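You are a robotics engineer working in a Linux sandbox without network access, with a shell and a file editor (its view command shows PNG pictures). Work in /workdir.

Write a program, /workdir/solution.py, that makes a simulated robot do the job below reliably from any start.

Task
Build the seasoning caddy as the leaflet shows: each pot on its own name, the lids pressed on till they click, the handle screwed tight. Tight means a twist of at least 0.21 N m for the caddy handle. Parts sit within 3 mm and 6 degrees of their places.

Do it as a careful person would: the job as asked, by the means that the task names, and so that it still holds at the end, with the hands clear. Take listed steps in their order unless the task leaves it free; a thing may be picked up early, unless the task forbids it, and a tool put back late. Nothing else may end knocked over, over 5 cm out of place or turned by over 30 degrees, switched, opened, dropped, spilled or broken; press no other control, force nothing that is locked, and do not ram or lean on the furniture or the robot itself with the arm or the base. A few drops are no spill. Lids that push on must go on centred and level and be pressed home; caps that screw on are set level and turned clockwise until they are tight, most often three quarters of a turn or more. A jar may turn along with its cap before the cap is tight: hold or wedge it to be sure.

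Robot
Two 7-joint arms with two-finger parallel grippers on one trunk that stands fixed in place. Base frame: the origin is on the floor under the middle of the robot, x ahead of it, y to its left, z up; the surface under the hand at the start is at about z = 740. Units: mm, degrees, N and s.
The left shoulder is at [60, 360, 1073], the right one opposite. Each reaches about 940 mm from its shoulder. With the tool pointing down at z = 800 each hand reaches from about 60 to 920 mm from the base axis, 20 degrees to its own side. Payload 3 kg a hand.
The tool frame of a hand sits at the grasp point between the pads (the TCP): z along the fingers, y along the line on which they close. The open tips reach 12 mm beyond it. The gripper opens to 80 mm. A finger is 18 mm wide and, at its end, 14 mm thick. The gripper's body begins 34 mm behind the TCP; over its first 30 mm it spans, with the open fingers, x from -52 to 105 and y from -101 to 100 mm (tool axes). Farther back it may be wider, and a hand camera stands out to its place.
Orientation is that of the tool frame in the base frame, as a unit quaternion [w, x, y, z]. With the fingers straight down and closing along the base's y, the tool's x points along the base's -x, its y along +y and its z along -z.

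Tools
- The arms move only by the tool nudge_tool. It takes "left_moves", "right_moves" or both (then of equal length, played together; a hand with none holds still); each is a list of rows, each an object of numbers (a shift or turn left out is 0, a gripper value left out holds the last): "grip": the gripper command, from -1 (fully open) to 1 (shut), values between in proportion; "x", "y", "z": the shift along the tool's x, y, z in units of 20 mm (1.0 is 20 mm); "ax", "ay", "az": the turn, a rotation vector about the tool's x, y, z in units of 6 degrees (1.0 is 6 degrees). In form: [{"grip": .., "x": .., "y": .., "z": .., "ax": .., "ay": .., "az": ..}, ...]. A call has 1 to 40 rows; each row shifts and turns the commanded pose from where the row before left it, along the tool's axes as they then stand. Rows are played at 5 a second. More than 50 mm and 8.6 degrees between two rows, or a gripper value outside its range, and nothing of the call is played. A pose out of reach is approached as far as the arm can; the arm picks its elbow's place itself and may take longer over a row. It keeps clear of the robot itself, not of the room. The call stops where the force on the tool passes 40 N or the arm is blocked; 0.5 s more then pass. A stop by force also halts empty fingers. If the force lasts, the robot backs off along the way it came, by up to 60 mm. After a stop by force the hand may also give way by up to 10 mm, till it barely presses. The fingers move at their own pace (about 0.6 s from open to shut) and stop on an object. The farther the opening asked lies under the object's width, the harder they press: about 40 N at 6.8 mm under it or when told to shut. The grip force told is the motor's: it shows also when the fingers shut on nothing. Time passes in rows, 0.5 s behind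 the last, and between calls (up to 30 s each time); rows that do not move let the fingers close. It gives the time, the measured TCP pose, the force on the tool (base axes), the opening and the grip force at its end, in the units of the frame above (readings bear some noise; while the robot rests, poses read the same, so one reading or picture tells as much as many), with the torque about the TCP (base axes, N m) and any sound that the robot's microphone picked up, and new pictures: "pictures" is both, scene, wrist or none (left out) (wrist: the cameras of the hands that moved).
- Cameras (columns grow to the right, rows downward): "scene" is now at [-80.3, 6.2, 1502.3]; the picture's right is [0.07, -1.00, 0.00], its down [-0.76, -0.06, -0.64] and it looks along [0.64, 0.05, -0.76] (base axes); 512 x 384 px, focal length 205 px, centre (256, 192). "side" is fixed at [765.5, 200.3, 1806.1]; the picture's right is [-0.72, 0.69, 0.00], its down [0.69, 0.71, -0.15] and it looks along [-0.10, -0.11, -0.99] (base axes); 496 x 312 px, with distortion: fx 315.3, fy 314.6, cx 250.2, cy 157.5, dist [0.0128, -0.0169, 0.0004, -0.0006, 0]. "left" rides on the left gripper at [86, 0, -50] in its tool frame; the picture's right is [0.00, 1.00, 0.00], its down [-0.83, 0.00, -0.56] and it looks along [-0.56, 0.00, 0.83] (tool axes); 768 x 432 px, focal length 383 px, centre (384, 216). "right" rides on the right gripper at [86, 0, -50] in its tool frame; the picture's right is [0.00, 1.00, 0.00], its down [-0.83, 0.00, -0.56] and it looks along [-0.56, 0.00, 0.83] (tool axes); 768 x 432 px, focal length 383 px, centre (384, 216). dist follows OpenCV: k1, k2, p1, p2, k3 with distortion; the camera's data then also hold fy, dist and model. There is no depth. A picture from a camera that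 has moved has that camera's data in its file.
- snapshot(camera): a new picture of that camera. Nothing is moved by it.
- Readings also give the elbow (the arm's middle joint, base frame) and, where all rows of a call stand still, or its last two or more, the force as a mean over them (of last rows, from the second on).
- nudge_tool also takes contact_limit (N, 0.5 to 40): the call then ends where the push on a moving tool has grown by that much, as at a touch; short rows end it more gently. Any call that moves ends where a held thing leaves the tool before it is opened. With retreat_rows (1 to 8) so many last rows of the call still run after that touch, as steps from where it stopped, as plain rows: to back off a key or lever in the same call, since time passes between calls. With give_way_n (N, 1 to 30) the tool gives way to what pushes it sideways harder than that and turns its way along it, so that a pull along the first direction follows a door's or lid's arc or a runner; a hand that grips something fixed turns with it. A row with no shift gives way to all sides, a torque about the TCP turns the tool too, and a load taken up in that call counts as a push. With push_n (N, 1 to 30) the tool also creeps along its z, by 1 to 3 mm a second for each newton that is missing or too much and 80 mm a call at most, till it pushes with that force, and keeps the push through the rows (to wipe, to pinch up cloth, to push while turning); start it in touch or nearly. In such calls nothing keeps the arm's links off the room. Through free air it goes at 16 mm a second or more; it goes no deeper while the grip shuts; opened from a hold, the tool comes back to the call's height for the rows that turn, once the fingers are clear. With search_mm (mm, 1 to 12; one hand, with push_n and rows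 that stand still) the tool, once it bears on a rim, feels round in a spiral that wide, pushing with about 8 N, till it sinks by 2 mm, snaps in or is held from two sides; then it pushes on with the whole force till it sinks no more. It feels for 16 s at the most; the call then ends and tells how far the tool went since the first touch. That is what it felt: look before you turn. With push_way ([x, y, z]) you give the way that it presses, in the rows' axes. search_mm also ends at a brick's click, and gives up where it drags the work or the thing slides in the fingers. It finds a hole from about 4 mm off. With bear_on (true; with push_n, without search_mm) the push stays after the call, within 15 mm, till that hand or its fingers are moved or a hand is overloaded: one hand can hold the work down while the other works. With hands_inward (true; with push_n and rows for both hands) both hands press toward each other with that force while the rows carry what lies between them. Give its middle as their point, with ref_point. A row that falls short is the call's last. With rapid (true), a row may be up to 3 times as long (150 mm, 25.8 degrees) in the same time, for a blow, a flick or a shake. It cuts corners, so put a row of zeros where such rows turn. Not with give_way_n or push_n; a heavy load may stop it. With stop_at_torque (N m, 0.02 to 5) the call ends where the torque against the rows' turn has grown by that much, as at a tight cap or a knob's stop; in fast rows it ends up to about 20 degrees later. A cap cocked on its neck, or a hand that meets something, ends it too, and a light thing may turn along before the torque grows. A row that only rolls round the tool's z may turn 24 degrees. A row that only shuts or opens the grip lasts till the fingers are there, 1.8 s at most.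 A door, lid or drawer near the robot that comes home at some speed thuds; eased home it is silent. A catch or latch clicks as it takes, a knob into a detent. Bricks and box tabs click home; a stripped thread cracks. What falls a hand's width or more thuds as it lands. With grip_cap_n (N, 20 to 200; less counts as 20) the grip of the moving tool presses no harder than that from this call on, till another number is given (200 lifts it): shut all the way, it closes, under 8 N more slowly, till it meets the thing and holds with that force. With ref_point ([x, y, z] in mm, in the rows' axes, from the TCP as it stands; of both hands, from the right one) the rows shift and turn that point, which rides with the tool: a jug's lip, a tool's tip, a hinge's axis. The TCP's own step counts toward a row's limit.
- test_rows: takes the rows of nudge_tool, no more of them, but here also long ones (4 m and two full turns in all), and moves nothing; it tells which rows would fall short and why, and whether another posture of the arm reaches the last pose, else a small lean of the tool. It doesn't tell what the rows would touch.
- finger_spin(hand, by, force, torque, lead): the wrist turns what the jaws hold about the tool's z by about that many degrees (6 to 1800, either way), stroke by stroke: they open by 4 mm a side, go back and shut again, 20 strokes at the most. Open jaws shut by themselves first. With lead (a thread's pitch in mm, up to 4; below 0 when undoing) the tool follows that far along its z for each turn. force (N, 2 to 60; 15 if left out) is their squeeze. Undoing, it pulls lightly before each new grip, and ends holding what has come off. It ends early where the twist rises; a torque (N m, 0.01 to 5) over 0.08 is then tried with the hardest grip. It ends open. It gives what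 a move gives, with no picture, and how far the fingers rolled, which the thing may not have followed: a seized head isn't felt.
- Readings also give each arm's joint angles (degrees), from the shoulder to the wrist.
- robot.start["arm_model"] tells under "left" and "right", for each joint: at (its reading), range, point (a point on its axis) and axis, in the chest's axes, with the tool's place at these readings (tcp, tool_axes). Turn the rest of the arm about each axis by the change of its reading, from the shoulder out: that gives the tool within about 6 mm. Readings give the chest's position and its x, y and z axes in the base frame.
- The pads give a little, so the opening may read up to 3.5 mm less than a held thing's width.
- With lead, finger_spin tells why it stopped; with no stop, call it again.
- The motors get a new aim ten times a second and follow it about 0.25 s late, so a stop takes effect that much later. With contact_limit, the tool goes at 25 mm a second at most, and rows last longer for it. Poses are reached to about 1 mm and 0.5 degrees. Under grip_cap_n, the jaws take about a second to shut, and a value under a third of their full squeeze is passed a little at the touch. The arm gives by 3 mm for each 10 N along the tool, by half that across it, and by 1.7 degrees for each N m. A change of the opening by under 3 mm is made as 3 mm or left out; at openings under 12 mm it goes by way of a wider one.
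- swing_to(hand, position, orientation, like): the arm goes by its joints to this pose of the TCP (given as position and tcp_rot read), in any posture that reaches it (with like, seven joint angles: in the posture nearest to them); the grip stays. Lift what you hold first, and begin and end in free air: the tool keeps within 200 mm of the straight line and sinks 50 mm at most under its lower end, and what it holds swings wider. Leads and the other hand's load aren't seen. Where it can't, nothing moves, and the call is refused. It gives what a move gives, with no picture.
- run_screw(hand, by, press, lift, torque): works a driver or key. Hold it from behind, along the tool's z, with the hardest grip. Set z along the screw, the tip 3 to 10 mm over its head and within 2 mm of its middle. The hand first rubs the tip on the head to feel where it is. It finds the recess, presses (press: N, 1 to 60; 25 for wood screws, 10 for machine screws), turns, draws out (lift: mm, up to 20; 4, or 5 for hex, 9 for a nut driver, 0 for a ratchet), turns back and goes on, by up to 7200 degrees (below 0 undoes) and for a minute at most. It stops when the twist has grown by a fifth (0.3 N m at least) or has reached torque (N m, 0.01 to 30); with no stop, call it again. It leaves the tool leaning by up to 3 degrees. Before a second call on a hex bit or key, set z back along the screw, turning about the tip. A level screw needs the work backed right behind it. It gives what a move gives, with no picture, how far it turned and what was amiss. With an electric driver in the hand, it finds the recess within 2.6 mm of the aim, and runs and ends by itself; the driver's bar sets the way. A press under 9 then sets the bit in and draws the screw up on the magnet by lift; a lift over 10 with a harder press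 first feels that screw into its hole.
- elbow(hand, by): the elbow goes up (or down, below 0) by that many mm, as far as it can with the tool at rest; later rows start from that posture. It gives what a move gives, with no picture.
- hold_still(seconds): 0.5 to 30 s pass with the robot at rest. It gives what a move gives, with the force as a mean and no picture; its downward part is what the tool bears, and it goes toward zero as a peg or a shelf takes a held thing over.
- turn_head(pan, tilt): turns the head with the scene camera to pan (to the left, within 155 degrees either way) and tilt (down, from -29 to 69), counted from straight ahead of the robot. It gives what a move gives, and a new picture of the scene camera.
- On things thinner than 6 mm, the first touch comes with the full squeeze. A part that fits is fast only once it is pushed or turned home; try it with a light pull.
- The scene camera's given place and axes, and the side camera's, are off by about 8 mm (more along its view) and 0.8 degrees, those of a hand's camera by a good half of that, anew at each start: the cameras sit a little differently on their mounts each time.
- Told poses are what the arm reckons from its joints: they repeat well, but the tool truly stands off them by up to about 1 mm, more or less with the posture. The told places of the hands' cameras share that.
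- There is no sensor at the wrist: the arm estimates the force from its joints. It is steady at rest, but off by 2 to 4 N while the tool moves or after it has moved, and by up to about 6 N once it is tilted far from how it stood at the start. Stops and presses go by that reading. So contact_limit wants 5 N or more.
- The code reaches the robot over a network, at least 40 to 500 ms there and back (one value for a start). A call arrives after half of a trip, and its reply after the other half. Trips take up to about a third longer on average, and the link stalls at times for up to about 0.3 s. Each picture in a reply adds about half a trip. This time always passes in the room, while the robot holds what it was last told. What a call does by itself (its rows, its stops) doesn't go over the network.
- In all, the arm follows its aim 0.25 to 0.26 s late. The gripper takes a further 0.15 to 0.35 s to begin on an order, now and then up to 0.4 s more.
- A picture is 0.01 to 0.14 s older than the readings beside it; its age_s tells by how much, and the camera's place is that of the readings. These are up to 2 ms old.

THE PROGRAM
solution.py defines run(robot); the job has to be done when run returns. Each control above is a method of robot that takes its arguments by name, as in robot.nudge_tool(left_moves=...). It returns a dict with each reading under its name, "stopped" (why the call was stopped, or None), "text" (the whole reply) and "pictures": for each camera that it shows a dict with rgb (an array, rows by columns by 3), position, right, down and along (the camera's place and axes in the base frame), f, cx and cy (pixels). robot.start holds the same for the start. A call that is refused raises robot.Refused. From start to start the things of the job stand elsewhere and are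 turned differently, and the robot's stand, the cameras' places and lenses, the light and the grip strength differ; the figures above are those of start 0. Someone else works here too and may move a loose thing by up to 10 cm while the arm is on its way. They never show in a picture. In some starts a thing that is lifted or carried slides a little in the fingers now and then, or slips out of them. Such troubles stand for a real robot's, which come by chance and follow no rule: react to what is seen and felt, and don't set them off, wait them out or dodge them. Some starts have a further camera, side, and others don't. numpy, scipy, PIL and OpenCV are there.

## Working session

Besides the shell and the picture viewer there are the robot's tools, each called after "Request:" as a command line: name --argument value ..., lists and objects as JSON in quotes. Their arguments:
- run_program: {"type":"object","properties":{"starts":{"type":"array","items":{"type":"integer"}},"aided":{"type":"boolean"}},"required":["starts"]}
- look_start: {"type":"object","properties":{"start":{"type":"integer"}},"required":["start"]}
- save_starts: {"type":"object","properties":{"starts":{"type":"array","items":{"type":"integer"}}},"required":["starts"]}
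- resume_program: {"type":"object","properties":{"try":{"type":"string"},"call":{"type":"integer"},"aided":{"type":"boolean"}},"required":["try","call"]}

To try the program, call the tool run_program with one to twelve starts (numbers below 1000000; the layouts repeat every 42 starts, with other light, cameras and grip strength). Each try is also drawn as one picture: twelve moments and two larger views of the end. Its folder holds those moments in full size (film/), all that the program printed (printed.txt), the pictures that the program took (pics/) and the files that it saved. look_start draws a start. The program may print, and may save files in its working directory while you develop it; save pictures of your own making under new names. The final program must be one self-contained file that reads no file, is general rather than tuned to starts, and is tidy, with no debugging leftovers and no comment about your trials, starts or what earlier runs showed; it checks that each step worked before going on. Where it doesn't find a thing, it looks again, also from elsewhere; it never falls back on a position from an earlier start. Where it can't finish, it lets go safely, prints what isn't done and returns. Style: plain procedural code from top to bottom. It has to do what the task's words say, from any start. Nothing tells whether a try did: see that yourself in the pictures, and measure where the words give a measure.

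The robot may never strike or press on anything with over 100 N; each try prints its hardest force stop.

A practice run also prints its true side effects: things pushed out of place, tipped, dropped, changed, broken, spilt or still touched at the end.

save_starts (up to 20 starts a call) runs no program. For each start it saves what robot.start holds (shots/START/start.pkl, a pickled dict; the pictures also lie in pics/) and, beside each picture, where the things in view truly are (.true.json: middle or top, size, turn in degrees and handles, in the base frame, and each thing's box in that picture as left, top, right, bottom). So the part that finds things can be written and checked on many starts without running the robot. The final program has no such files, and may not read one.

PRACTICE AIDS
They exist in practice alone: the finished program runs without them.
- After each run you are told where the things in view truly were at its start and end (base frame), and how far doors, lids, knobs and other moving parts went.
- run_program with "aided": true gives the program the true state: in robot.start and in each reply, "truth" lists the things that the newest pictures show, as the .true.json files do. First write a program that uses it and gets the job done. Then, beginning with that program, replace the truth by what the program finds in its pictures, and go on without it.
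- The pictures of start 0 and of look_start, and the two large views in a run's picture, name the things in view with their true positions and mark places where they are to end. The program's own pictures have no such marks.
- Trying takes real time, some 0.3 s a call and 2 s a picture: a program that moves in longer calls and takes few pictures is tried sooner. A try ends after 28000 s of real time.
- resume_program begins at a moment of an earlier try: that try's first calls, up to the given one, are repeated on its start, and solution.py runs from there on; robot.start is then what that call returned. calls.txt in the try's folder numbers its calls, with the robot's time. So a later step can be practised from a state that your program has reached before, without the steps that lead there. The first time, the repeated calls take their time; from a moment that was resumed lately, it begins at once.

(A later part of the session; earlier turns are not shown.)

```bash
cd /workdir/dev; cat p4_steps.py; cat hooks.py
```

```text
# ---------------------------------------------------------------- looking around

FLAT = (8, 8, 0.05, 0.02, 0.02, 4)  # spread of a square part that stands level
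ROUND = (8, 8, 0.3, 0.05, 0.05, 0.01)
FOUND = 0.68


def seat(name):
    """Where a part belongs in the caddy."""
    if name in POTS + LIDS:
        i, j = QUARTERS[(POTS + LIDS).index(name) % 4]
        offset = (i * WELL_OFFSET, j * WELL_OFFSET, 7 if name in POTS else 70)
    else:
        offset = (0, 0, 36 if name == "plate" else 39)
    return things["base"] @ pose(offset)


def move_caddy(base):
    change = base @ np.linalg.inv(things["base"])
    for name in done | {"base"}:
        things[name] = change @ things[name]


def photograph_table(variant):
    """Pictures of the whole table from both hands; each variant takes them from other places."""
    dx, dy = ((0, 0), (-55, 50), (25, -55))[variant % 3]
    views = []
    for hand in sorted(SIDE, key=lambda hand: bool(arms[hand].get("parked"))):
        set_fingers(hand, 80)
        for x, y, pitch in ((460, 90, -8), (680, 110, 0), (675, 380, 0), (420, 360, -6)):
            travel(hand, tool_pose((x + dx, (y + dy) * SIDE[hand], 1075), 0, pitch))
            views.append(look(hand))
    seen.update(views=views, pixels={}, layers={}, count=seen.get("count", 0) + 1)


def find_loose_parts():
    for name in ["plate", "handle"] + POTS + LIDS:
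        if name not in done:
            things.pop(name, None)
    for name in ["plate"] + POTS + LIDS + ["handle"]:
        if name in done:
            continue
        if name == "plate":
            score, frame = find_plate(dict(things))
        elif name in POTS:
            score, frame = find_pot(name, dict(things))
        elif name in LIDS:
            score, frame = find_lid(dict(things))
        else:
            score, frame = find_lying_handle(others("plate"))
            if score < FOUND:
                score, frame = find_standing_handle(dict(things))
        if score > FOUND:
            things[name] = frame


def survey():
    photograph_table(seen.get("count", 0))
    if "plate" in done:
        score, frame = find_caddy(things["base"])
    else:
        score, frame = find_base()
    if score > 0.55 and abs(step_between(things["base"], frame)).max() > 6:
        move_caddy(frame)
    find_loose_parts()


def calibrate(hand):
    """Learn how the camera sits on the hand from pictures of the base taken all around."""
    shoulder = np.array([60, 360 * SIDE[hand]])
    line = things["base"][:2, 3] - shoulder
    span = np.linalg.norm(line)
    sightings = []
    for reach, z, turn in ((min(span - 110, 680), 930, 0), (min(span, 730), 905, 80),
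                           (min(span, 730), 905, 0), (min(span, 730), 905, -80)):
        travel(hand, tool_pose((*(shoulder + line / span * reach), z), heading(line) + turn))
        view = look(hand)
        frame, quality = measure("base", things["base"], [view], things, (8, 8, 8, 2, 2, 4), 16)
        if quality > 0.7:
            sightings.append((view["told"], np.linalg.inv(camera_pose(view)) @ frame))
    if len(sightings) < 3:
        return False

    def base_at(values):
        return things["base"] @ pose((values[6], values[7], 0), values[8])

    def residuals(values):
        misses = [step_between(base_at(values), told @ small_step(values[:6]) @ sighting)
                  for told, sighting in sightings]
        return np.r_[values[:6] / (20, 20, 20, 2, 2, 2), (np.array(misses) * (1, 1, 1, 2, 2, 3)).ravel()]

    fit = least_squares(residuals, np.zeros(9))
    if abs(fit.fun[6:]).max() > 2:
        return False
    arms[hand]["correction"] = small_step(fit.x[:6])
    things["base"] = base_at(fit.x)
    return True


def get_bearings():
    """Find the base, the leaflet and the walls, calibrate both cameras, find the parts."""
    waiting = ["right", "left"]
    for variant in range(4):
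        photograph_table(variant)
        find_walls()
        score, frame = find_leaflet()
        if score > 0.6:
            things["leaflet"] = frame
        score, frame = find_base()
        if score > 0.55:
            things["base"] = frame
            waiting = [hand for hand in waiting if not calibrate(hand)]
        if not waiting:
            seen.update(pixels={}, layers={})
            find_loose_parts()
            return True
    return False


def locate_caddy(view):
    name = "plate" if "plate" in done else "base"
    frame, quality = measure(name, things[name], [view], things, FLAT)
    if quality > 0.45:
        shift = step_between(things[name], frame)
        move_caddy(things[name] @ pose((*shift[:2], 0), shift[5]) @ np.linalg.inv(things[name])
                   @ things["base"])
    return quality > 0.45


# ---------------------------------------------------------------- picking and setting down

def holding(hand):
    name = arms[hand]["held"][0]
    return abs(reading(hand, "finger_gap") - GRIP[kind(name)][1]) < 4


def viewpoint(name, frame):
    """Tool pose over a grasp from which the hand's camera shows the part."""
    lowest = transform(frame, hand_points(80))[:, 2].min()
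    return shifted(frame, z=max(125 if name == "plate" else 75, TABLE + 86 - lowest))


def locate(hand, name, hold):
    """Measure a loose part from above its grasp. False if it isn't where it was."""
    for _ in range(3):
        over = viewpoint(name, things[name] @ hold)
        if not travel(hand, over):
            return False
        views, spread = [look(hand)], ROUND
        if lying(things[name]):
            sideways = over[:3, 1] * -np.sign(over[:3, 1] @ from_shoulder(hand, over))
            travel(hand, shifted(over, *(sideways * 80 + (0, 0, 10))))
            views, spread = views + [look(hand)], (4, 8, 8, 4, 5, 0.01)
        elif name == "plate":
            spread = (8, 8, 8, 6, 6, 4)
        frame, quality = measure(name, things[name], views, things, spread)
        if quality < 0.6:
            return False
        moved = np.linalg.norm(frame[:3, 3] - things[name][:3, 3])
        things[name] = frame
        if moved < 12:
            return True
    return False


def pick(name, way):
    _, hand, pitch, spin, _ = way
    _, width, opening = GRIP[kind(name)]
    if name != "plate":
        things[name], spin = things[name] @ pose(yaw=spin), 0
    hold = grasp(name, spin, pitch)
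    set_fingers(hand, opening, grip_cap_n=200)
    if not locate(hand, name, hold):
        return False
    wanted = things[name] @ hold
    goal = above_table(wanted)
    top = arms[hand]["aim"][2, 3] - goal[2, 3]
    move_exactly(hand, shifted(goal, z=top))
    on_table = goal[2, 3] > wanted[2, 3] - 1
    move(hand, shifted(goal, z=8), 5, contact_limit=7)
    if tool(hand)[2, 3] < goal[2, 3] + 10:
        touched = move(hand, shifted(goal, z=-2.5 * (goal[2, 3] > wanted[2, 3])), 1.2, contact_limit=5)
        if touched:
            rise(hand, 1)
    short = tool(hand)[2, 3] - wanted[2, 3]
    if tool(hand)[2, 3] < goal[2, 3] + 7:
        set_fingers(hand, 0)
        arms[hand]["held"] = name, np.linalg.inv(shifted(wanted, z=short)) @ things[name]
        if holding(hand):
            rise(hand, 30, 5)
        if holding(hand):
            return True
    let_go(hand, opening)
    return False


def let_go(hand, opening):
    """Open the fingers and draw back upward."""
    if arms[hand]["held"]:
        name, held = arms[hand]["held"]
        things[name] = tool(hand) @ held
    arms[hand]["held"] = None
    set_fingers(hand, opening)
    rise(hand, 45, 8)


def tool_for(hand, name, place, spin):
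    """Tool pose that puts the held part at a place, with the hand turned by spin on it."""
    held = arms[hand]["held"][1]
    own_spin = heading(np.linalg.inv(held)[:3, 1]) - 90
    turn = 90 * round((spin - own_spin) / 90) if name == "plate" else spin - own_spin
    return place @ pose(yaw=turn) @ np.linalg.inv(held)


def lower(hand, goal, start, spare=2.0):
    """Feel the way down from start mm over a pose; gives the height left to go."""
    move_exactly(hand, shifted(goal, z=start))
    move(hand, shifted(goal, z=-spare), 2, contact_limit=6)
    return tool(hand)[2, 3] - goal[2, 3]


def set_down(name, place, way):
    hand = way[1]
    goal = tool_for(hand, name, place, way[4])
    travel(hand, shifted(goal, z=25))
    if holding(hand):
        lower(hand, above_table(goal), 18, 8)
        rise(hand, 1)
        set_fingers(hand, GRIP[kind(name)][1] + 4)
    placed = holding_before = True
    let_go(hand, min(80, GRIP[kind(name)][1] + 16))
    things[name] = place
    return placed


# ---------------------------------------------------------------- assembling

# Per part: height of the look before, height where feeling starts, height at which it is in.
ENTRY = {"plate": (85, 21, 2.0), "pot": (110, 39, 8.0), "lid": (60, 16, 4.0), "handle": (75, 22, 8.0)}


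def measure_held(hand, view):
    name, held = arms[hand]["held"]
    spread = {"plate": (2, 2, 3, 2, 2, 1), "handle": (1, 0.3, 2, 0.4, 3, 0.01)}.get(
        kind(name), (1, 0.3, 2, 0.1, 0.5, 0.01))
    frame, quality = measure(name, view["tool"] @ held, [view], {}, spread, 4)
    if quality > 0.6 and name == "handle":
        arms[hand]["held"] = name, np.linalg.inv(view["tool"]) @ frame
    things[name] = view["tool"] @ arms[hand]["held"][1]


def insert(name, way):
    """Bring the held part into its place in the caddy. The hand keeps hold of it."""
    hand, spin = way[1], way[4]
    view_height, start, inside = ENTRY[kind(name)]
    measure_held(hand, look(hand))
    for nudge in ((0, 0), (1.6, 0), (-1.6, 0), (0, 1.6), (0, -1.6)):
        over = shifted(tool_for(hand, name, seat(name), spin), z=view_height)
        if nudge == (0, 0):
            travel(hand, over)
        else:
            move(hand, over, 8)
        if not holding(hand):
            return False
        view = look(hand)
        measure_held(hand, view)
        if not locate_caddy(view):
            return False
        place = seat(name)
        if name in LIDS:
            pot = POTS[LIDS.index(name)]
            rim, quality = measure(pot, things[pot], [view], things, (0.6, 0.6, 0.3, 0.05, 0.05, 0.01), 1.5)
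            if quality > 0.6:
                place[:2, 3] = rim[:2, 3]
        goal = tool_for(hand, name, place, spin)
        goal = shifted(goal, *(goal[:2, :2] @ nudge))
        if lower(hand, goal, start, 0.5 if name == "handle" else 3) < inside:
            return holding(hand)
    move(hand, over, 8)
    return False


def press_home(hand, clicks):
    """Press a lid step by step till it clicks."""
    level = arms[hand]["aim"].copy()
    for _ in range(16):
        if link["clicks"] > clicks or reading(hand, "contact_force")[2] > 37:
            break
        rows = rows_along([shifted(level, z=-z) for z in (0, 0.5, 1, 1.5)])
        if command("nudge_tool", **{hand + "_moves": rows})["stopped"]:
            break
    for _ in range(4):
        push = reading(hand, "contact_force")[2]
        if push < 6:
            break
        command("nudge_tool", **{hand + "_moves": rows_along(
            [shifted(level, z=z) for z in np.linspace(0, 0.33 * (push - 2), 5)])})
    arms[hand]["aim"] = tool(hand)
    return link["clicks"] > clicks


def screw_tight(hand, pitch):
    """Turn the handle clockwise, stroke by stroke, till the wrist feels it tight."""
    handle = tool(hand) @ arms[hand]["held"][1]
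    knob = np.r_[things["base"][:2, 3], handle[2, 3] + GRIP["handle"][0]]
    middle = heading(from_shoulder(hand, tool(hand))) - (180 * SIDE[hand] if pitch < 0 else 0)
    sweep = 30 if pitch else 80
    middle -= 0 if pitch else 30 * SIDE[hand]
    turned = 0.0
    for _ in range(int(2400 / (2 * sweep))):
        set_fingers(hand, 42)
        move(hand, tool_pose(knob, middle + sweep, pitch), turn=7.5 if pitch else 8)
        move_exactly(hand, tool_pose(knob, middle + sweep, pitch))
        set_fingers(hand, 0, grip_cap_n=22)
        if not holding(hand):
            return False
        knob[2] -= 2 * sweep / 360
        tight = move(hand, tool_pose(knob, middle - sweep, pitch), turn=6, stop_at_torque=0.25)
        turned += middle + sweep - coordinates(hand, tool(hand))[3]
        if tight:
            break
    set_fingers(hand, 42)
    move_exactly(hand, tool_pose(knob, middle + 25, pitch))
    set_fingers(hand, 0, grip_cap_n=24)
    tight = move(hand, tool_pose(knob, middle, pitch), turn=0.7, stop_at_torque=0.32)
    yaw = coordinates(hand, tool(hand))[3]
    move(hand, tool_pose(knob, yaw - 15, pitch), turn=0.7)
    return bool(tight)


def in_place(hand, name):
    """Look at a part that has been let go: does it sit where it belongs?"""
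    rise(hand, 50 if name == "plate" else 30)
    view = look(hand)
    if name == "plate":
        frame, quality = measure(name, seat(name), [view], {}, (5, 5, 5, 3, 3, 2))
        return quality > 0.5 and tilt(frame) < 1.5 and abs(frame[2, 3] - seat(name)[2, 3]) < 2
    locate_caddy(view)
    frame, quality = measure(name, seat(name), [view], things, (3, 3, 3, 0.3, 0.3, 0.01), 3)
    return True


def put_aside(name, way):
    """Set a part that is still in the hand down on the table."""
    hand, pitch = way[1:3]
    for spot in free_spots(name, 120 if name == "plate" else 40):
        place = pose((*spot, TABLE))
        spins = hand_places(hand, name, place, pitch, GRIP[kind(name)][1] + 16)
        if spins:
            return set_down(name, place, (*way[:4], spins[0][1]))


def clear_handle_from(name):
    """Lay the handle elsewhere if it rests on a part."""
    if name == "handle" or "handle" not in things or not lying(things["handle"]):
        return True
    axis = transform(things["handle"], np.c_[np.zeros((20, 2)), np.linspace(0, 117, 20)])
    axis[:, 2] = things[name][2, 3] + 2
    if distance(axis, {name: things[name]}).min() > 8:
        return True
    choice = choose_lay_down("handle")
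    return bool(choice) and pick("handle", choice[1]) and set_down("handle", *choice)


def fit_part(name):
    """One go at putting a part in its place; gives whether the picture of the table still holds."""
    if name not in things or not clear_handle_from(name):
        return False
    way = choose_carry(name, things[name], seat(name), LEANS[kind(name)])
    if not way:
        choice = choose_set_down(name, seat(name))
        return bool(choice) and pick(name, choice[1]) and set_down(name, *choice)
    if not pick(name, way):
        return False
    hand, clicks = way[1], link["clicks"]
    if not insert(name, way):
        if holding(hand):
            put_aside(name, way)
        else:
            let_go(hand, 80)
        return False
    fast = True
    if name in LIDS:
        fast = press_home(hand, clicks)
    elif name == "handle":
        fast = screw_tight(hand, way[2])
    else:
        rise(hand, 1)
    let_go(hand, GRIP[kind(name)][1] + 11)
    if in_place(hand, name) and fast:
        things[name] = seat(name)
        done.add(name)
    return name in done


def take_handiest_lid(name):
    """The lids are all alike: give this name to the loose one that is easiest to bring over."""
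    def cost(lid):
        return min([way[0] for way in carries(lid, things[lid], seat(name), LEANS["lid"])] + [1e3])

    loose = [lid for lid in LIDS if lid in things and lid not in done]
    if loose:
        best = min(loose, key=cost)
        frame, former = things.pop(best), things.pop(name, None)
        things[name] = frame
        if former is not None:
            things[best] = former


def assemble():
    for step in (["plate"], POTS, LIDS, ["handle"]):
        for name in sorted(step, key=lambda name: -seat(name)[0, 3]):
            for _ in range(6):
                if name in LIDS:
                    take_handiest_lid(name)
                if not fit_part(name):
                    survey()
                if name in done:
                    break
        if not done.issuperset(step):
            return


def run(robot):
    for record in (arms, things, done, seen):
        record.clear()
    link.update(robot=robot, readings=robot.start, clicks=0)
    for hand in SIDE:
        arms[hand] = {"aim": tool(hand), "correction": np.eye(4), "held": None}
    if get_bearings():
        assemble()
    for hand in SIDE:
        park(hand)
    missing = [name for name in ["plate"] + POTS + LIDS + ["handle"] if name not in done]
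    print("Not in place: " + ", ".join(missing) if missing else "The caddy is built.")


# ================================================================ debugging hooks
import pickle as _pk, time as _tm, traceback as _tb
np.set_printoptions(precision=1, suppress=True, linewidth=220)
_LOG = []; _depth = [0]; _T = {}
_OUT = []
def _p(*a): _OUT.append(' '.join(map(str, [f"{link['readings'].get('time_s', 0):6.0f}", ' ' * _depth[0], *a])))
def _p0(*a): print(f"{link['readings'].get('time_s', 0):6.0f}", ' ' * _depth[0], *a)
def _fmt(a):
    if isinstance(a, np.ndarray) and a.shape == (4, 4): return f"<{a[:3,3]} y{heading(a[:2,0]):.1f} t{tilt(a):.1f}>"
    if isinstance(a, (tuple, list)): return '(' + ' '.join(_fmt(x) for x in a[:6]) + ')'
    if isinstance(a, dict): return '{}'
    if isinstance(a, (float, np.floating)): return f'{a:.2f}'
    return str(a)
def _wrap(n, enter=True):
    f = globals()[n]
    def g(*a, **k):
        if enter: _p('>', n, *map(_fmt, a))
        _depth[0] += 1
        try: r = f(*a, **k)
        finally: _depth[0] -= 1
        _p('<', n, *([] if enter else map(_fmt, a[:1])), '=', _fmt(r)); return r
    globals()[n] = g
for _n in 'survey fit_part pick insert set_down press_home screw_tight put_aside'.split():
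    if _n in globals(): _wrap(_n)
for _n in 'calibrate lower in_place locate choose_carry choose_set_down choose_lay_down find_base find_plate find_pot find_lid find_lying_handle find_standing_handle find_leaflet find_caddy find_lying_pot'.split():
    if _n in globals(): _wrap(_n, False)
def _truth(name, near):
    k = {'plate': 'well plate'}.get(name, 'lid' if 'lid' in name else name.split()[0])
    c = [t for t in _T.get('now') or [] if k in t['name']]
    return min(c, key=lambda t: np.linalg.norm(np.array(t['centre']) - near)) if c else None
_measure = measure
def measure(name, guess, views, scene, spread, *a, **k):
    T, q = _measure(name, guess, views, scene, spread, *a, **k)
    c = transform(T, np.array([0, 0, {'base': 26, 'plate': 1.5, 'pot': 35, 'lid': 14, 'handle': 58.5}[kind(name)]]))
    t = _truth(name, c); h = views[0]['hand']; held = arms[h]['held'] and arms[h]['held'][0] == name
    _p('measure', 'HELD' if held else '', name, f"#{views[0]['id']} q{q:.2f} step", step_between(guess, T), 'at', c, f'tilt {tilt(T):.1f}',
       *(['truth-est', t['centre'] - c, 'tilt', t['tilt']] if t else []))
    _LOG.append(dict(type='measure', name=name, guess=guess, views=[v['id'] for v in views], scene=dict(scene), spread=spread, args=a, kw=k, T=T, q=q, held=bool(held), truth=t, corr=arms[h]['correction']))
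    return T, q
_VIEWS = []
def look(hand):
    r = link['robot'].snapshot(camera=hand); p = r['pictures'][hand]; _T['now'] = r.get('truth')
    v = make_view(hand, p, tool(hand), reading(hand, 'finger_gap')); v['id'] = len(_VIEWS)
    _VIEWS.append(dict(hand=hand, picture={k: (cv2.imencode('.jpg', x, [1, 97, cv2.IMWRITE_JPEG_SAMPLING_FACTOR, cv2.IMWRITE_JPEG_SAMPLING_FACTOR_444])[1] if k == 'rgb' else x) for k, x in p.items()}, tool=v['tool'], gap=v['gap'], truth=r.get('truth'), table=arms[hand]['table colour'], things=dict(things), done=set(done), held=arms[hand]['held'], corr=arms[hand]['correction']))
    if arms[hand]['held']:
        n, H = arms[hand]['held']; c = transform(v['tool'] @ H, np.array([0, 0, {'plate': 1.5, 'pot': 35, 'lid': 14, 'handle': 58.5}[kind(n)]])); t = _truth(n, c)
        if t: _p('inhand truth-model (tool axes)', v['tool'][:3, :3].T @ (t['centre'] - c), 'tilt', t['tilt'])
    return v
_command = command; _N = [0]
def command(control, **a):
    r = _command(control, **a); h = 'left' if 'left_moves' in a else 'right'
    rows = a.get(h + '_moves', [{}])
    extra = {k: v for k, v in r.items() if not k.startswith(('left_', 'right_', 'time', 'chest', 'head ', 'left joints', 'right joints', 'text', 'pictures', 'truth', 'stopped'))}
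    if r['stopped'] or extra or 'grip' in rows[0] or len(a) > 1 or abs(r[h + '_contact_force'][2]) > 6:
        _p('  .', h[0], len(rows), rows[0].get('grip', ''), {k: v for k, v in a.items() if 'moves' not in k} or '', np.array(r[h + '_position']), 'F', r[h + '_contact_force'], 'M', r[h + '_moment'][2], 'gap', r[h + '_finger_gap'], r[h + '_finger_force'], (r['stopped'] or '')[:150], extra or '')
    return r
_follow = arm_can_follow
def arm_can_follow(*a):
    r = _follow(*a)
    if not r: _p('cannot follow', _fmt(a[3]))
    return r
_run = run
def run(robot):
    t = _tm.process_time()
    try: _run(robot)
    except Exception: print(_tb.format_exc())
    open('trace.txt', 'w').write('\n'.join(_OUT) + '\n')
    _pk.dump(dict(log=_LOG, views=_VIEWS), open('dbg.pkl', 'wb'))
    print('cpu', round(_tm.process_time() - t), 'views', len(_VIEWS), 'time', link['readings']['time_s'], 'done', len(done))
```

```bash
cd /workdir/runs; grep -n "handle" 017_start7/trace.txt | head -60 | cut -c1-260; wc -l 017*/trace.txt
```

```text
24:    81  < find_lying_handle {} = (0.97 <[ 594.  -163.9  752. ] y15.0 t87.7>)
270:   560   < find_lying_handle {} = (0.99 <[ 594.  -163.9  752. ] y15.0 t87.7>)
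281:   603   < find_lying_handle {} = (0.98 <[ 594.  -163.9  752. ] y15.0 t87.7>)
318:   659  > fit_part handle
319:   659   < choose_carry handle = None
320:   659    < choose_carry handle = None
321:   659    < choose_carry handle = None
322:   659    < choose_carry handle = None
323:   659    < choose_carry handle = None
324:   659    < choose_carry handle = None
325:   659    < choose_carry handle = None
326:   659    < choose_carry handle = None
327:   659    < choose_carry handle = None
328:   659    < choose_carry handle = None
329:   659    < choose_carry handle = None
330:   659    < choose_carry handle = None
331:   659    < choose_carry handle = None
332:   659    < choose_carry handle = None
333:   659    < choose_carry handle = None
334:   659    < choose_carry handle = None
335:   659    < choose_carry handle = None
336:   659    < choose_carry handle = None
337:   659    < choose_carry handle = None
338:   659    < choose_carry handle = None
339:   659    < choose_carry handle = None
340:   659    < choose_carry handle = None
341:   659    < choose_carry handle = None
342:   659    < choose_carry handle = None
343:   659    < choose_carry handle = None
344:   659    < choose_carry handle = None
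345:   659    < choose_carry handle = None
346:   659    < choose_carry handle = None
347:   659    < choose_carry handle = None
348:   659    < choose_carry handle = None
349:   659    < choose_carry handle = None
350:   659    < choose_carry handle = None
351:   659    < choose_carry handle = None
352:   659    < choose_carry handle = None
353:   659    < choose_carry handle = None
354:   659    < choose_carry handle = None
355:   659    < choose_carry handle = None
356:   659    < choose_carry handle = None
357:   659    < choose_carry handle = None
358:   659    < choose_carry handle = None
359:   659    < choose_carry handle = None
360:   659     < choose_carry handle = None
361:   659     < choose_carry handle = None
362:   659     < choose_carry handle = None
363:   659     < choose_carry handle = None
364:   659     < choose_carry handle = None
365:   659     < choose_carry handle = None
366:   659     < choose_carry handle = None
367:   659     < choose_carry handle = None
368:   659     < choose_carry handle = None
369:   659     < choose_carry handle = None
370:   659     < choose_carry handle = None
371:   659     < choose_carry handle = None
372:   659     < choose_carry handle = None
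373:   659     < choose_carry handle = None
374:   659     < choose_carry handle = None
   442 017_start2/trace.txt
   307 017_start23/trace.txt
   783 017_start36/trace.txt
   743 017_start7/trace.txt
  2275 total
```

```bash
cd /workdir/runs; grep -v "choose_carry handle = None" 017_start7/trace.txt | sed -n 200,345p | cut -c1-230
```

```text
   421    < lower left = 1.09
   421   < insert = True
   421   > press_home left 1
   424      . l 3   [754.3  66.1 836.5] F [-2.0, -0.8, 7.5] M 0.14 gap 14.8 31.7  
   425      . l 3   [754.2  66.1 836.5] F [-1.2, -0.8, 8.5] M 0.13 gap 14.8 32.3  
   426      . l 3   [754.5  66.1 836.4] F [-1.7, 0.8, 10.8] M 0.19 gap 14.8 32.5  
   428      . l 3   [754.6  66.1 836.4] F [-2.2, 0.7, 12.4] M 0.19 gap 14.8 32.4  
   429      . l 3   [754.9  66.  836.3] F [-3.5, 1.7, 15.9] M 0.2 gap 14.8 32.4  
   430      . l 3   [755.3  65.8 836.3] F [-4.5, 1.7, 17.4] M 0.17 gap 14.8 32.0  
   432      . l 3   [755.6  65.6 836.1] F [-6.1, 2.7, 20.6] M 0.17 gap 14.8 32.3  
   433      . l 3   [755.2  66.5 835.4] F [-6.8, 2.2, 22.1] M 0.19 gap 14.8 32.1  {'heard': 'snap'}
   435      . l 4   [755.2  66.7 835.4] F [-2.2, 0.3, 12.8] M 0.06 gap 14.8 31.5  
   436      . l 4   [755.1  66.6 835.4] F [0.2, 0.4, 6.5] M 0.07 gap 14.8 32.6  
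   440   < press_home = True
   441     . l 1 0.35  [754.5  65.8 836.3] F [-1.1, -2.6, 1.4] M 0.01 gap 25.8 0.0  
   444    measure  plate #43 q0.92 step [ 0.2 -0.7 -0.1 -0.   0.   0.2] at [720.7  17.6 777.4] tilt 0.0 truth-est [-0.7  0.4 -0.4] tilt 0
   444    measure  lid 2 #43 q0.75 step [ 1.7  0.3 -1.6  0.3 -0.2 -0. ] at [754.3  65.3 822.4] tilt 0.4 truth-est [-1.3  0.7  1.6] tilt 0
   444   < in_place left = True
   444  < fit_part = True
   444  > fit_part lid 4
   452   < choose_carry lid 4 = (18.60 right 0 15 105)
   452   > pick lid 4 (18.60 right 0 15 105)
   454      . r 1 0.050000000000000044 {'grip_cap_n': 200} [ 401.  -400.2 1076.6] F [-0.1, 1.4, 0.0] M 0.13 gap 37.6 0.0  
   459     measure  lid 4 #44 q1.00 step [ 1.8 -1.4 -0.  -0.  -0.  -0. ] at [ 817.1 -188.4  754. ] tilt 0.0 truth-est [-0.1 -0.6  0. ] tilt 0
   459    < locate right = True
   466      . r 14  {'contact_limit': 7} [ 817.6 -188.1  773. ] F [-0.1, 0.8, 1.6] M 0.14 gap 37.6 0.2  
   469      . r 7  {'contact_limit': 5} [ 817.7 -188.   765.1] F [-0.2, 0.6, 2.0] M 0.16 gap 37.6 0.0  
   470      . r 1 1.0  [ 817.8 -188.3  765.2] F [-1.0, 0.8, 1.4] M 0.17 gap 14.8 31.9  
   472   < pick = True
   472   > insert lid 4 (18.60 right 0 15 105)
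   472    inhand truth-model (tool axes) [ 0.9 -0.7  0.3] tilt 0
   472    measure HELD lid 4 #45 q0.75 step [-1.5 -0.3  0.   0.1  0.1 -0. ] at [ 816.3 -188.8  784.3] tilt 0.2 truth-est [ 0.7 -0.2 -0.3] tilt 0
   477    inhand truth-model (tool axes) [ 0.8 -0.6  0.3] tilt 0
   477    measure HELD lid 4 #46 q0.68 step [-1.2 -0.2 -0.1  0.   0.4 -0. ] at [686.6 -32.8 883.1] tilt 0.5 truth-est [ 0.4 -0.2 -0.1] tilt 0
   477    measure  plate #46 q0.99 step [-1.1 -0.6 -0.1 -0.  -0.   0.2] at [719.9  18.5 777.4] tilt 0.0 truth-est [ 0.1 -0.5 -0.4] tilt 0
   477    measure  sugar pot #46 q0.86 step [-0.3 -0.3  0.3  0.   0.  -0. ] at [686.6 -30.7 782.3] tilt 0.0 truth-est [ 0.4 -0.3 -0.3] tilt 0
   484       . r 10  {'contact_limit': 6} [687.3 -29.9 836.3] F [0.3, 0.5, 0.9] M 0.19 gap 14.8 32.1 stopped in row 10 (right hand): the force on the tool changed by as much as was asked; the commanded pose now lies on the row's l
   484    < lower right = 1.16
   484   < insert = True
   484   > press_home right 2
   488      . r 3   [687.2 -29.9 836.1] F [-1.0, -0.3, 7.7] M 0.17 gap 14.8 32.2  
   490      . r 3   [687.1 -30.  836.1] F [-0.2, 0.8, 10.3] M 0.17 gap 14.8 32.0  
   491      . r 3   [687.2 -29.8 836.1] F [-1.1, -0.9, 12.4] M 0.18 gap 14.8 32.5  
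   492      . r 3   [687.3 -29.9 836. ] F [-2.4, -0.3, 15.6] M 0.18 gap 14.8 31.6  
   494      . r 3   [687.7 -29.5 835.9] F [-3.2, -0.7, 17.5] M 0.16 gap 14.8 32.1  
   495      . r 3   [687.7 -29.5 835.1] F [-3.0, -1.0, 19.5] M 0.19 gap 14.8 32.0  {'heard': 'snap'}
   497      . r 4   [687.7 -29.6 835.1] F [-0.6, 1.0, 9.2] M 0.17 gap 14.8 31.3  
   498   < press_home = True
   500     . r 1 0.35  [687.4 -29.9 835. ] F [0.2, 0.7, 0.5] M 0.18 gap 25.8 0.1  
   504    measure  plate #47 q1.00 step [ 0.1  0.1 -0.1 -0.  -0.   0. ] at [720.   18.4 777.4] tilt 0.0 truth-est [-0.  -0.4 -0.4] tilt 0
   504    measure  lid 4 #47 q0.80 step [-1.1  1.3 -1.9  0.4 -0.  -0. ] at [688.  -29.7 822.1] tilt 0.4 truth-est [-1.  -1.3  1.9] tilt 0
   504   < in_place right = True
   504  < fit_part = True
   504  > fit_part lid 3
   504   < choose_carry lid 3 = (28.62 right 10 0 120)
   504   > pick lid 3 (28.62 right 10 0 120)
   506      . r 1 0.050000000000000044 {'grip_cap_n': 200} [686.2 -30.4 907.2] F [0.9, 0.4, 0.1] M 0.1 gap 37.6 0.0  
   510     measure  lid 3 #48 q0.91 step [ 2.  -2.  -0.4 -0.   0.   0. ] at [ 852.  -399.5  753.6] tilt 0.0 truth-est [-0.  -0.5  0.4] tilt 0
   510    < locate right = True
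   518      . r 14  {'contact_limit': 7} [ 853.1 -399.4  771.9] F [0.0, 0.4, -0.1] M 0.13 gap 37.6 0.1  
   520      . r 7  {'contact_limit': 5} [ 852.2 -399.9  764. ] F [0.7, 0.1, 0.8] M 0.07 gap 37.6 0.1  
   521      . r 1 1.0  [ 852.2 -399.7  764.1] F [0.3, -0.1, 0.6] M 0.1 gap 0.0 24.8  
   523      . r 1 0.050000000000000044  [ 852.2 -399.7  764.1] F [0.3, -0.1, 0.6] M 0.1 gap 38.0 0.2  
   525   < pick = False
   525  < fit_part = False
   525  > survey
   527     . r 1 -1.0  [ 852.1 -399.9  808.8] F [0.8, 0.7, 0.8] M 0.07 gap 80.2 0.1  
   545     . l 1 -1.0  [ 400.6  400.4 1075.4] F [0.4, -2.2, 1.3] M 0.03 gap 80.2 0.1  
   560   < find_caddy <[720.   18.4 740. ] y-78.7 t0.0> = (0.95 <[ 857.5 -722.5  740. ] y-88.7 t0.0>)
   560   < find_lid {} = (0.97 <[ 800.  -327.5  740. ] y0.0 t0.0>)
   560   < find_lying_handle {} = (0.99 <[ 594.  -163.9  752. ] y15.0 t87.7>)
   560  < survey = None
   560  > fit_part lid 3
   560   < choose_carry lid 3 = None
   560   < choose_set_down lid 3 = None
   560  < fit_part = False
   560  > survey
   571     . l 1 -1.0  [ 365.5  410.  1074.9] F [-2.5, 0.3, 1.3] M 0.14 gap 80.2 0.0  
   585     . r 1 -1.0  [ 400.1 -399.9 1075.2] F [0.7, 0.8, -0.5] M 0.3 gap 80.2 0.0  
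   603   < find_caddy <[ 857.5 -722.5  740. ] y-88.7 t0.0> = (0.97 <[722.5  17.5 740. ] y-78.7 t0.0>)
   603   < find_lid {} = (0.97 <[ 800.  -327.5  740. ] y0.0 t0.0>)
   603   < find_lying_handle {} = (0.98 <[ 594.  -163.9  752. ] y15.0 t87.7>)
   603  < survey = None
   603  > fit_part lid 3
   603   < choose_carry lid 3 = (9.33 right 0 0 120)
   603   > pick lid 3 (9.33 right 0 0 120)
   609      . r 1 0.050000000000000044 {'grip_cap_n': 200} [ 445.6 -305.4 1076.1] F [1.1, 0.9, 1.4] M 0.01 gap 37.6 0.0  
   614     measure  lid 3 #65 q1.00 step [ 1.7 -1.4 -0.1 -0.   0.  -0. ] at [ 801.7 -328.9  753.9] tilt 0.0 truth-est [ 0.3 -1.1  0.1] tilt 0
   614    < locate right = True
   621      . r 14  {'contact_limit': 7} [ 801.4 -328.7  773.1] F [-0.4, 1.0, 1.7] M 0.06 gap 37.6 0.1  
   623      . r 7  {'contact_limit': 5} [ 801.4 -329.1  764.3] F [0.2, 0.9, 1.5] M 0.12 gap 37.6 0.0  
   625      . r 1 1.0  [ 801.5 -329.2  764.8] F [0.3, 0.4, 2.0] M 0.07 gap 14.8 31.9  
   627   < pick = True
   627   > insert lid 3 (9.33 right 0 0 120)
   627    inhand truth-model (tool axes) [ 0.  -0.2  0.1] tilt 0
   627    measure HELD lid 3 #66 q0.86 step [ 0.  -0.1 -0.6 -0.   0.4 -0. ] at [ 801.1 -328.9  783.4] tilt 0.4 truth-est [-0.1 -0.1  0.6] tilt 0
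   633    inhand truth-model (tool axes) [-0.1 -0.8  0.5] tilt 0
   633    measure HELD lid 3 #67 q0.70 step [ 0.3 -0.2 -0.7 -0.1  0.1  0. ] at [674.7  50.6 882.8] tilt 0.4 truth-est [ 0.3 -0.6  0.2] tilt 0
   633    measure  plate #67 q0.97 step [-2.  -2.  -0.  -0.  -0.  -0.1] at [720.1  19.  777.5] tilt 0.0 truth-est [-0.1 -1.  -0.5] tilt 0
   633    measure  chilli pot #67 q0.94 step [ 1.2 -0.   0.4  0.   0.  -0. ] at [670.9  50.9 782.4] tilt 0.0 truth-est [ 0.1 -0.9 -0.4] tilt 0
   640       . r 10  {'contact_limit': 6} [671.6  51.5 836.3] F [0.1, 0.5, 1.5] M 0.1 gap 14.8 32.1 stopped in row 10 (right hand): the force on the tool changed by as much as was asked; the commanded pose now lies on the row's li
   640    < lower right = 1.85
   640   < insert = True
   640   > press_home right 3
   643      . r 3   [671.8  51.7 836.1] F [-1.3, -0.4, 6.9] M 0.1 gap 14.8 31.7  
   644      . r 3   [671.6  51.8 836.1] F [-0.1, 0.0, 8.1] M 0.1 gap 14.8 32.3  
   646      . r 3   [671.8  51.8 836. ] F [-0.9, -0.8, 11.4] M 0.1 gap 14.8 31.7  
   647      . r 3   [671.8  51.7 836. ] F [-1.1, 0.2, 12.9] M 0.1 gap 14.8 32.0  
   648      . r 3   [672.1  51.9 835.9] F [-2.3, -0.6, 16.1] M 0.11 gap 14.8 31.7  
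   650      . r 3   [672.1  51.9 835.9] F [-2.9, -0.6, 17.8] M 0.09 gap 14.8 32.0  
   651      . r 3   [672.2  51.9 834.7] F [-4.9, -2.2, 19.8] M 0.14 gap 14.8 32.1  {'heard': 'snap'}
   653      . r 4   [672.1  51.9 834.7] F [-0.6, 0.8, 9.3] M 0.14 gap 14.8 32.3  
   654   < press_home = True
   656     . r 1 0.35  [671.7  51.5 834.6] F [0.1, 1.1, 0.8] M 0.13 gap 25.8 0.0  
   659    measure  plate #68 q0.97 step [-0.1 -0.  -0.1 -0.   0.  -0. ] at [720.1  19.1 777.4] tilt 0.0 truth-est [ 0.9 -1.1 -0.4] tilt 0
   659    measure  lid 3 #68 q0.84 step [ 0.1  1.9 -1.4  0.3  0.1 -0. ] at [672.6  52.4 822.6] tilt 0.3 truth-est [-0.6 -1.4  1.4] tilt 0
   659   < in_place right = True
   659  < fit_part = True
   659  > fit_part handle
   659    < choose_lay_down handle = None
   659   < choose_set_down handle = None
   659  < fit_part = False
   659  > survey
   670     . r 1 -1.0  [670.7  51.2 907.4] F [-0.5, 0.9, -0.3] M 0.1 gap 79.4 0.1  
   687     . l 1 -1.0  [ 400.1  399.2 1074.3] F [-1.2, -1.3, 1.6] M 0.19 gap 80.2 0.0  
   700   < find_caddy <[720.1  19.1 740. ] y-78.8 t0.0> = (1.01 <[722.5  20.  740. ] y-78.8 t0.0>)
   700   < find_lying_handle {} = (0.99 <[ 594.  -163.9  752. ] y15.0 t87.7>)
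   700  < survey = None
   700  > fit_part handle
   700    < choose_lay_down handle = None
   700   < choose_set_down handle = None
   700  < fit_part = False
   700  > survey
   714     . l 1 -1.0  [ 420.   358.8 1074.3] F [-0.5, -0.7, 0.8] M 0.15 gap 80.2 0.0  
   725     . r 1 -1.0  [ 399.7 -399.6 1075.7] F [0.5, -0.3, 1.1] M 0.21 gap 79.4 0.2  
   739   < find_caddy <[720.1  19.1 740. ] y-78.8 t0.0> = (0.95 <[720.  20. 740.] y-78.8 t0.0>)
   739   < find_lying_handle {} = (1.00 <[ 594.  -163.9  752. ] y15.0 t87.7>)
   739  < survey = None
   739  > fit_part handle
   739    < choose_lay_down handle = None
   739   < choose_set_down handle = None
   739  < fit_part = False
   739  > survey
   751     . r 1 -1.0  [ 365.5 -409.8 1075.2] F [1.3, 0.2, -0.4] M 0.18 gap 79.4 0.0  
   767     . l 1 -1.0  [ 399.9  399.3 1074.7] F [-1.6, -1.7, 2.5] M 0.13 gap 80.2 0.1  
   780   < find_caddy <[720.1  19.1 740. ] y-78.8 t0.0> = (0.98 <[725.   17.5 740. ] y-78.8 t0.0>)
```

```bash
cd /workdir/runs; grep -v "choose_carry handle = None" 017_start36/trace.txt | awk '/fit_part handle/{f=1} f' | head -120 | cut -c1-230
```

```text
   501  > fit_part handle
   501    < choose_carry handle = (112.44 right 50 360.00 30)
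   501   < choose_set_down handle = (<[ 450. -140.  740.] y0.0 t0.0> (112.44 right 50 360.00 30))
   501   > pick handle (112.44 right 50 360.00 30)
   504      . r 1 -0.3500000000000001 {'grip_cap_n': 200} [478.2 -13.5 908.1] F [-0.9, -0.2, -1.5] M -0.14 gap 53.7 0.0  
   510     measure  handle #52 q0.67 step [ 3.4 -4.3 -0.2 -3.5 -1.4 -0. ] at [ 544.2 -374.4  752.4] tilt 86.3 truth-est [-1.2  0.4  1.6] tilt 87
   510    < locate right = True
   518      . r 18  {'contact_limit': 7} [ 523.1 -334.7  764.1] F [-1.1, -0.1, 1.4] M -0.02 gap 53.7 0.0  
   520      . r 7  {'contact_limit': 5} [ 523.4 -334.9  755. ] F [1.6, 1.0, 0.6] M -0.1 gap 53.7 0.1  
   522      . r 1 1.0  [ 523.3 -335.2  755.1] F [0.1, 0.2, 1.4] M -0.1 gap 31.1 31.6  
   524   < pick = True
   524   > set_down handle <[ 450. -140.  740.] y0.0 t0.0> (112.44 right 50 360.00 30)
   531      . r 17   [ 478.1 -216.9  928.2] F [-0.4, -1.0, -1.1] M 0.02 gap 31.1 31.1 stopped in row 12 (right hand): the arm was blocked (forearm on something outside); the commanded pose is now the measured one {'the right forea
   533       . r 7   [ 459.9 -166.2  882.6] F [-0.5, 0.0, -1.5] M 0.13 gap 31.1 30.2 stopped in row 6 (right hand): the arm was blocked; the commanded pose is now the measured one {'the right forearm leant on something, up to 46 N
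   534       . r 3   [ 460.4 -165.6  882.7] F [-0.3, -0.5, -1.8] M 0.11 gap 31.1 31.4 stopped in row 2 (right hand): the arm was blocked; the commanded pose is now the measured one {'the right forearm leant on something, up to 40 
   535       . r 3   [ 461.4 -166.2  881.6] F [-1.6, -1.2, -1.1] M 0.12 gap 31.1 31.1 stopped in row 1 (right hand): the arm was blocked (forearm on something outside); the commanded pose is now the measured one {'the right forear
   537       . r 28  {'contact_limit': 6} [ 459.8 -165.4  879.3] F [-0.7, -0.7, -1.3] M 0.13 gap 31.1 30.5 stopped in row 3 (right hand): the arm was blocked; the commanded pose is now the measured one {'the right forearm leant on
   537    < lower right = 36.32
   538      . r 1   [ 459.4 -165.1  880.9] F [-0.6, -1.7, -2.2] M 0.21 gap 31.1 31.6  {'hardest press of base, trunk or arm so far': '47 N', 'stops so far': 5}
   539      . r 1 0.125  [ 459.4 -165.1  880.9] F [-0.8, -1.6, -1.4] M 0.2 gap 35.1 0.0  {'hardest press of base, trunk or arm so far': '47 N', 'stops so far': 5}
   540      . r 1 -0.17500000000000004  [ 459.4 -165.1  880.8] F [-0.8, -1.6, -1.2] M 0.2 gap 47.0 0.1  {'hardest press of base, trunk or arm so far': '47 N', 'stops so far': 5}
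   542      . r 6   [ 459.7 -164.7  925. ] F [-0.1, -1.7, -2.8] M 0.14 gap 47.0 0.0  {'hardest press of base, trunk or arm so far': '47 N', 'stops so far': 5}
   542   < set_down = True
   542  < fit_part = True
   542  > fit_part handle
   542   < choose_carry handle = (0.08 right 0 30 150)
   542   > pick handle (0.08 right 0 30 150)
   544      . r 1 -0.3500000000000001 {'grip_cap_n': 200} [ 459.7 -164.6  925.5] F [-0.7, -1.6, -3.4] M 0.11 gap 54.0 0.0  {'hardest press of base, trunk or arm so far': '47 N', 'stops so far': 5}
   546       . r 6   [ 449.6 -139.2  926.3] F [0.1, -2.5, -0.4] M -0.13 gap 54.0 0.0  {'hardest press of base, trunk or arm so far': '47 N', 'stops so far': 5}
   547       . r 1   [ 449.8 -140.4  917.8] F [-0.6, -0.8, 1.5] M -0.06 gap 54.0 0.1  {'hardest press of base, trunk or arm so far': '47 N', 'stops so far': 5}
   547     measure  handle #54 q0.26 step [-4.6  7.5  0.   0.   0.   0. ] at [ 442.2 -135.8  798.5] tilt 0.0 truth-est [ -5.2  17.8 -44.5] tilt 88
   547    < locate right = False
   547   < pick = False
   547  < fit_part = False
   547  > survey
   549     . r 1 -1.0  [ 450.1 -140.3  918.1] F [-0.8, -0.5, 1.5] M -0.11 gap 79.9 0.0  {'hardest press of base, trunk or arm so far': '47 N', 'stops so far': 5}
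   550     . r 4   [ 449.9 -139.9 1075.6] F [-0.9, -0.5, -1.1] M 0.05 gap 79.9 0.1  {'hardest press of base, trunk or arm so far': '47 N', 'stops so far': 5}
   552     . r 5   [ 405.3 -139.9 1075.2] F [-0.1, -0.9, 0.6] M -0.36 gap 79.9 0.1  {'hardest press of base, trunk or arm so far': '47 N', 'stops so far': 5}
   554     . r 6   [ 624.9 -160.2 1074.9] F [-0.5, -0.8, 0.0] M 0.02 gap 79.9 0.0  {'hardest press of base, trunk or arm so far': '47 N', 'stops so far': 5}
   557     . r 7   [ 619.8 -430.8 1075.9] F [-1.0, 0.9, -0.8] M -0.04 gap 79.9 0.0  {'hardest press of base, trunk or arm so far': '47 N', 'stops so far': 5}
   559     . r 7   [ 364.6 -409.3 1075.3] F [0.2, -1.2, 0.4] M -0.08 gap 79.9 0.1  {'hardest press of base, trunk or arm so far': '47 N', 'stops so far': 5}
   561     . l 1 -1.0  [ 399.7  398.3 1074.7] F [-1.2, -0.8, -0.4] M -0.02 gap 79.9 0.0  {'hardest press of base, trunk or arm so far': '47 N', 'stops so far': 5}
   562     . r 1   [ 399.3 -400.3 1075.8] F [-1.5, -1.1, 0.4] M -0.18 gap 79.9 0.0  {'hardest press of base, trunk or arm so far': '47 N', 'stops so far': 5}
   564     . l 7   [ 404.7  138.3 1074.2] F [-0.3, -0.2, -1.3] M -0.16 gap 79.9 0.1  {'hardest press of base, trunk or arm so far': '47 N', 'stops so far': 5}
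   567     . l 6   [ 625.6  159.4 1073.8] F [-1.2, -2.3, 0.3] M -0.11 gap 79.9 0.0  {'hardest press of base, trunk or arm so far': '47 N', 'stops so far': 5}
   569     . l 7   [ 619.2  429.7 1074.3] F [-0.2, -2.4, 1.3] M -0.14 gap 79.9 0.1  {'hardest press of base, trunk or arm so far': '47 N', 'stops so far': 5}
   572     . l 7   [ 366.   408.8 1074.8] F [-1.2, -0.1, -1.7] M -0.05 gap 79.9 0.0  {'hardest press of base, trunk or arm so far': '47 N', 'stops so far': 5}
   572   < find_caddy <[532.2   7.9 740. ] y-113.9 t0.0> = (0.96 <[530.   5. 740.] y-113.9 t0.0>)
   572   < find_lying_handle {} = (0.95 <[ 399.4 -163.1  752. ] y50.0 t87.7>)
   572  < survey = None
   572  > fit_part handle
   584        . l 1   [ 400.9  399.3 1074.5] F [-2.0, -1.0, 0.0] M -0.05 gap 79.9 0.1  {'hardest press of base, trunk or arm so far': '47 N', 'stops so far': 5}
   584     < choose_carry handle = (59.34 right 105 360.00 360.00)
   584    < choose_lay_down handle = (<[ 471.2 -314.3  752. ] y-173.7 t87.7> (59.34 right 105 360.00 360.00))
   584   < choose_set_down handle = (<[ 471.2 -314.3  752. ] y-173.7 t87.7> (59.34 right 105 360.00 360.00))
   584   > pick handle (59.34 right 105 360.00 360.00)
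   586      . r 1 -0.3500000000000001 {'grip_cap_n': 200} [ 400.1 -399.8 1075.5] F [-0.8, -0.5, 0.6] M -0.11 gap 54.0 0.1  {'hardest press of base, trunk or arm so far': '47 N', 'stops so far': 5}
   589       . r 9   [ 466.5  -85.2 1074.6] F [-0.3, 0.1, -0.2] M 0.02 gap 54.0 0.0  {'hardest press of base, trunk or arm so far': '47 N', 'stops so far': 5}
   591       . r 6   [465.  -85.5 839.7] F [-2.0, -1.1, 0.0] M 0.0 gap 54.0 0.1  {'hardest press of base, trunk or arm so far': '47 N', 'stops so far': 5}
   592       . r 1   [464.8 -85.4 849.3] F [0.6, -0.5, -1.9] M -0.02 gap 54.0 0.1  {'hardest press of base, trunk or arm so far': '47 N', 'stops so far': 5}
   594       . r 3   [403.7 -33.3 850.1] F [0.4, -1.7, -0.3] M -0.03 gap 54.0 0.2  {'hardest press of base, trunk or arm so far': '47 N', 'stops so far': 5}
   594     measure  handle #63 q0.69 step [-4.9 -2.3  0.9 -1.9  3.2 -0. ] at [ 437.8 -118.1  756. ] tilt 90.9 truth-est [-0.8  0.1 -2. ] tilt 88
   594    < locate right = True
   596      . r 4   [465.8 -82.9 850.3] F [-1.1, -0.9, -1.4] M -0.13 gap 54.0 0.0  {'hardest press of base, trunk or arm so far': '47 N', 'stops so far': 5}
   597      . r 1   [464.7 -82.7 850.5] F [-0.6, -1.2, -0.4] M -0.18 gap 54.0 0.0  {'hardest press of base, trunk or arm so far': '47 N', 'stops so far': 5}
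   598      . r 1   [464.7 -82.7 850.5] F [-0.6, -1.2, -0.3] M -0.18 gap 54.0 0.1  {'hardest press of base, trunk or arm so far': '47 N', 'stops so far': 5}
   602      . r 18  {'contact_limit': 7} [465.2 -83.  762.3] F [0.9, -1.5, 1.4] M 0.01 gap 54.0 0.1  {'hardest press of base, trunk or arm so far': '47 N', 'stops so far': 5}
   605      . r 7  {'contact_limit': 5} [465.6 -83.8 755. ] F [-0.7, -0.8, 1.1] M -0.01 gap 54.0 0.1  {'hardest press of base, trunk or arm so far': '47 N', 'stops so far': 5}
   606      . r 1 1.0  [465.8 -84.  754.3] F [-0.1, -0.5, -0.2] M -0.01 gap 31.3 30.9  {'hardest press of base, trunk or arm so far': '47 N', 'stops so far': 5}
   608      . r 7   [464.8 -83.4 784.7] F [-0.4, -0.4, -2.3] M 0.05 gap 31.3 30.7  {'hardest press of base, trunk or arm so far': '47 N', 'stops so far': 5}
   608   < pick = True
   608   > set_down handle <[ 471.2 -314.3  752. ] y-173.7 t87.7> (59.34 right 105 360.00 360.00)
   610      . r 3   [464.5 -83.7 840.2] F [0.0, -0.5, -1.9] M 0.12 gap 31.3 31.1  {'hardest press of base, trunk or arm so far': '47 N', 'stops so far': 5}
   612      . r 18   [ 417.  -202.9  839.1] F [-0.9, 0.1, -2.4] M -0.1 gap 31.3 31.1 stopped in row 11 (right hand): the arm was blocked (forearm on something outside); the commanded pose is now the measured one {'the right forear
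   614       . r 10   [ 412.9 -204.5  837.6] F [0.6, 0.0, -1.2] M -0.19 gap 31.3 31.4 stopped in row 2 (right hand): the arm was blocked (forearm on something outside); the commanded pose is now the measured one {'the right forear
   615       . r 9   [ 411.2 -204.9  837.1] F [0.1, -0.1, -0.1] M -0.14 gap 31.3 30.9 stopped in row 2 (right hand): the arm was blocked (forearm on something outside); the commanded pose is now the measured one {'the right forear
   617       . r 9   [ 408.3 -208.   834.7] F [-1.2, 0.0, -1.4] M -0.2 gap 31.3 31.1 stopped in row 2 (right hand): the arm was blocked (forearm on something outside); the commanded pose is now the measured one {'the right forearm
   619       . r 40  {'contact_limit': 6} [ 404.5 -210.9  830.2] F [0.1, -1.8, -1.3] M -0.31 gap 31.3 31.1 stopped in row 7 (right hand): the arm was blocked (forearm on something outside); the commanded pose is now the measured o
   619    < lower right = 74.33
   622      . r 1   [ 403.6 -211.3  830.5] F [-0.9, -1.6, -1.1] M -0.21 gap 31.3 30.7 stopped in row 1 (right hand): the arm was blocked (forearm on something outside); the commanded pose is now the measured one {'the right forear
   624      . r 1 0.125  [ 403.6 -211.3  830.6] F [-1.2, -1.8, -0.5] M -0.22 gap 35.4 0.1  {'heard': 'thud', 'hardest press of base, trunk or arm so far': '48 N', 'stops so far': 11}
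   625      . r 1 -0.17500000000000004  [ 403.6 -211.3  830.6] F [-0.9, -1.4, -0.5] M -0.21 gap 47.2 0.0  {'hardest press of base, trunk or arm so far': '48 N', 'stops so far': 11}
   627      . r 6   [ 403.4 -211.7  875.5] F [-2.1, -0.2, -1.3] M -0.06 gap 47.2 0.0  {'hardest press of base, trunk or arm so far': '48 N', 'stops so far': 11}
   627   < set_down = True
   627  < fit_part = True
   627  > fit_part handle
   627     cannot follow (115.32 right 50 360.00 15)
   627     cannot follow (115.87 right 50 360.00 30)
   627     cannot follow (116.09 right 50 360.00 0)
   627     cannot follow (124.97 right 42 360.00 15)
   627     cannot follow (125.48 right 42 360.00 30)
   627     cannot follow (125.69 right 42 360.00 0)
   627     cannot follow (115.29 right 50 360.00 15)
   627     cannot follow (115.90 right 50 360.00 0)
   627     cannot follow (116.07 right 50 360.00 30)
   627     cannot follow (124.94 right 42 360.00 15)
   627     cannot follow (125.52 right 42 360.00 0)
   627     cannot follow (125.67 right 42 360.00 30)
   627     cannot follow (115.43 right 50 360.00 15)
   627     cannot follow (115.72 right 50 360.00 30)
   627     cannot follow (116.16 right 50 360.00 0)
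   627     cannot follow (125.08 right 42 360.00 15)
   627     cannot follow (125.35 right 42 360.00 30)
   627     cannot follow (125.77 right 42 360.00 0)
   627     cannot follow (115.26 right 50 360.00 15)
   627     cannot follow (115.90 right 50 360.00 30)
   627     cannot follow (116.01 right 50 360.00 0)
   627     cannot follow (124.92 right 42 360.00 15)
   627     cannot follow (125.52 right 42 360.00 30)
   627     cannot follow (125.62 right 42 360.00 0)
   627     cannot follow (115.51 right 50 360.00 15)
   627     cannot follow (115.67 right 50 360.00 30)
   627     cannot follow (116.25 right 50 360.00 0)
   627     cannot follow (125.15 right 42 360.00 15)
   627     cannot follow (125.30 right 42 360.00 30)
   627     cannot follow (125.85 right 42 360.00 0)
   627     cannot follow (115.40 right 50 360.00 30)
   627     cannot follow (115.74 right 50 360.00 15)
   627     cannot follow (116.11 right 50 360.00 45)
   627     cannot follow (125.05 right 42 360.00 30)
```

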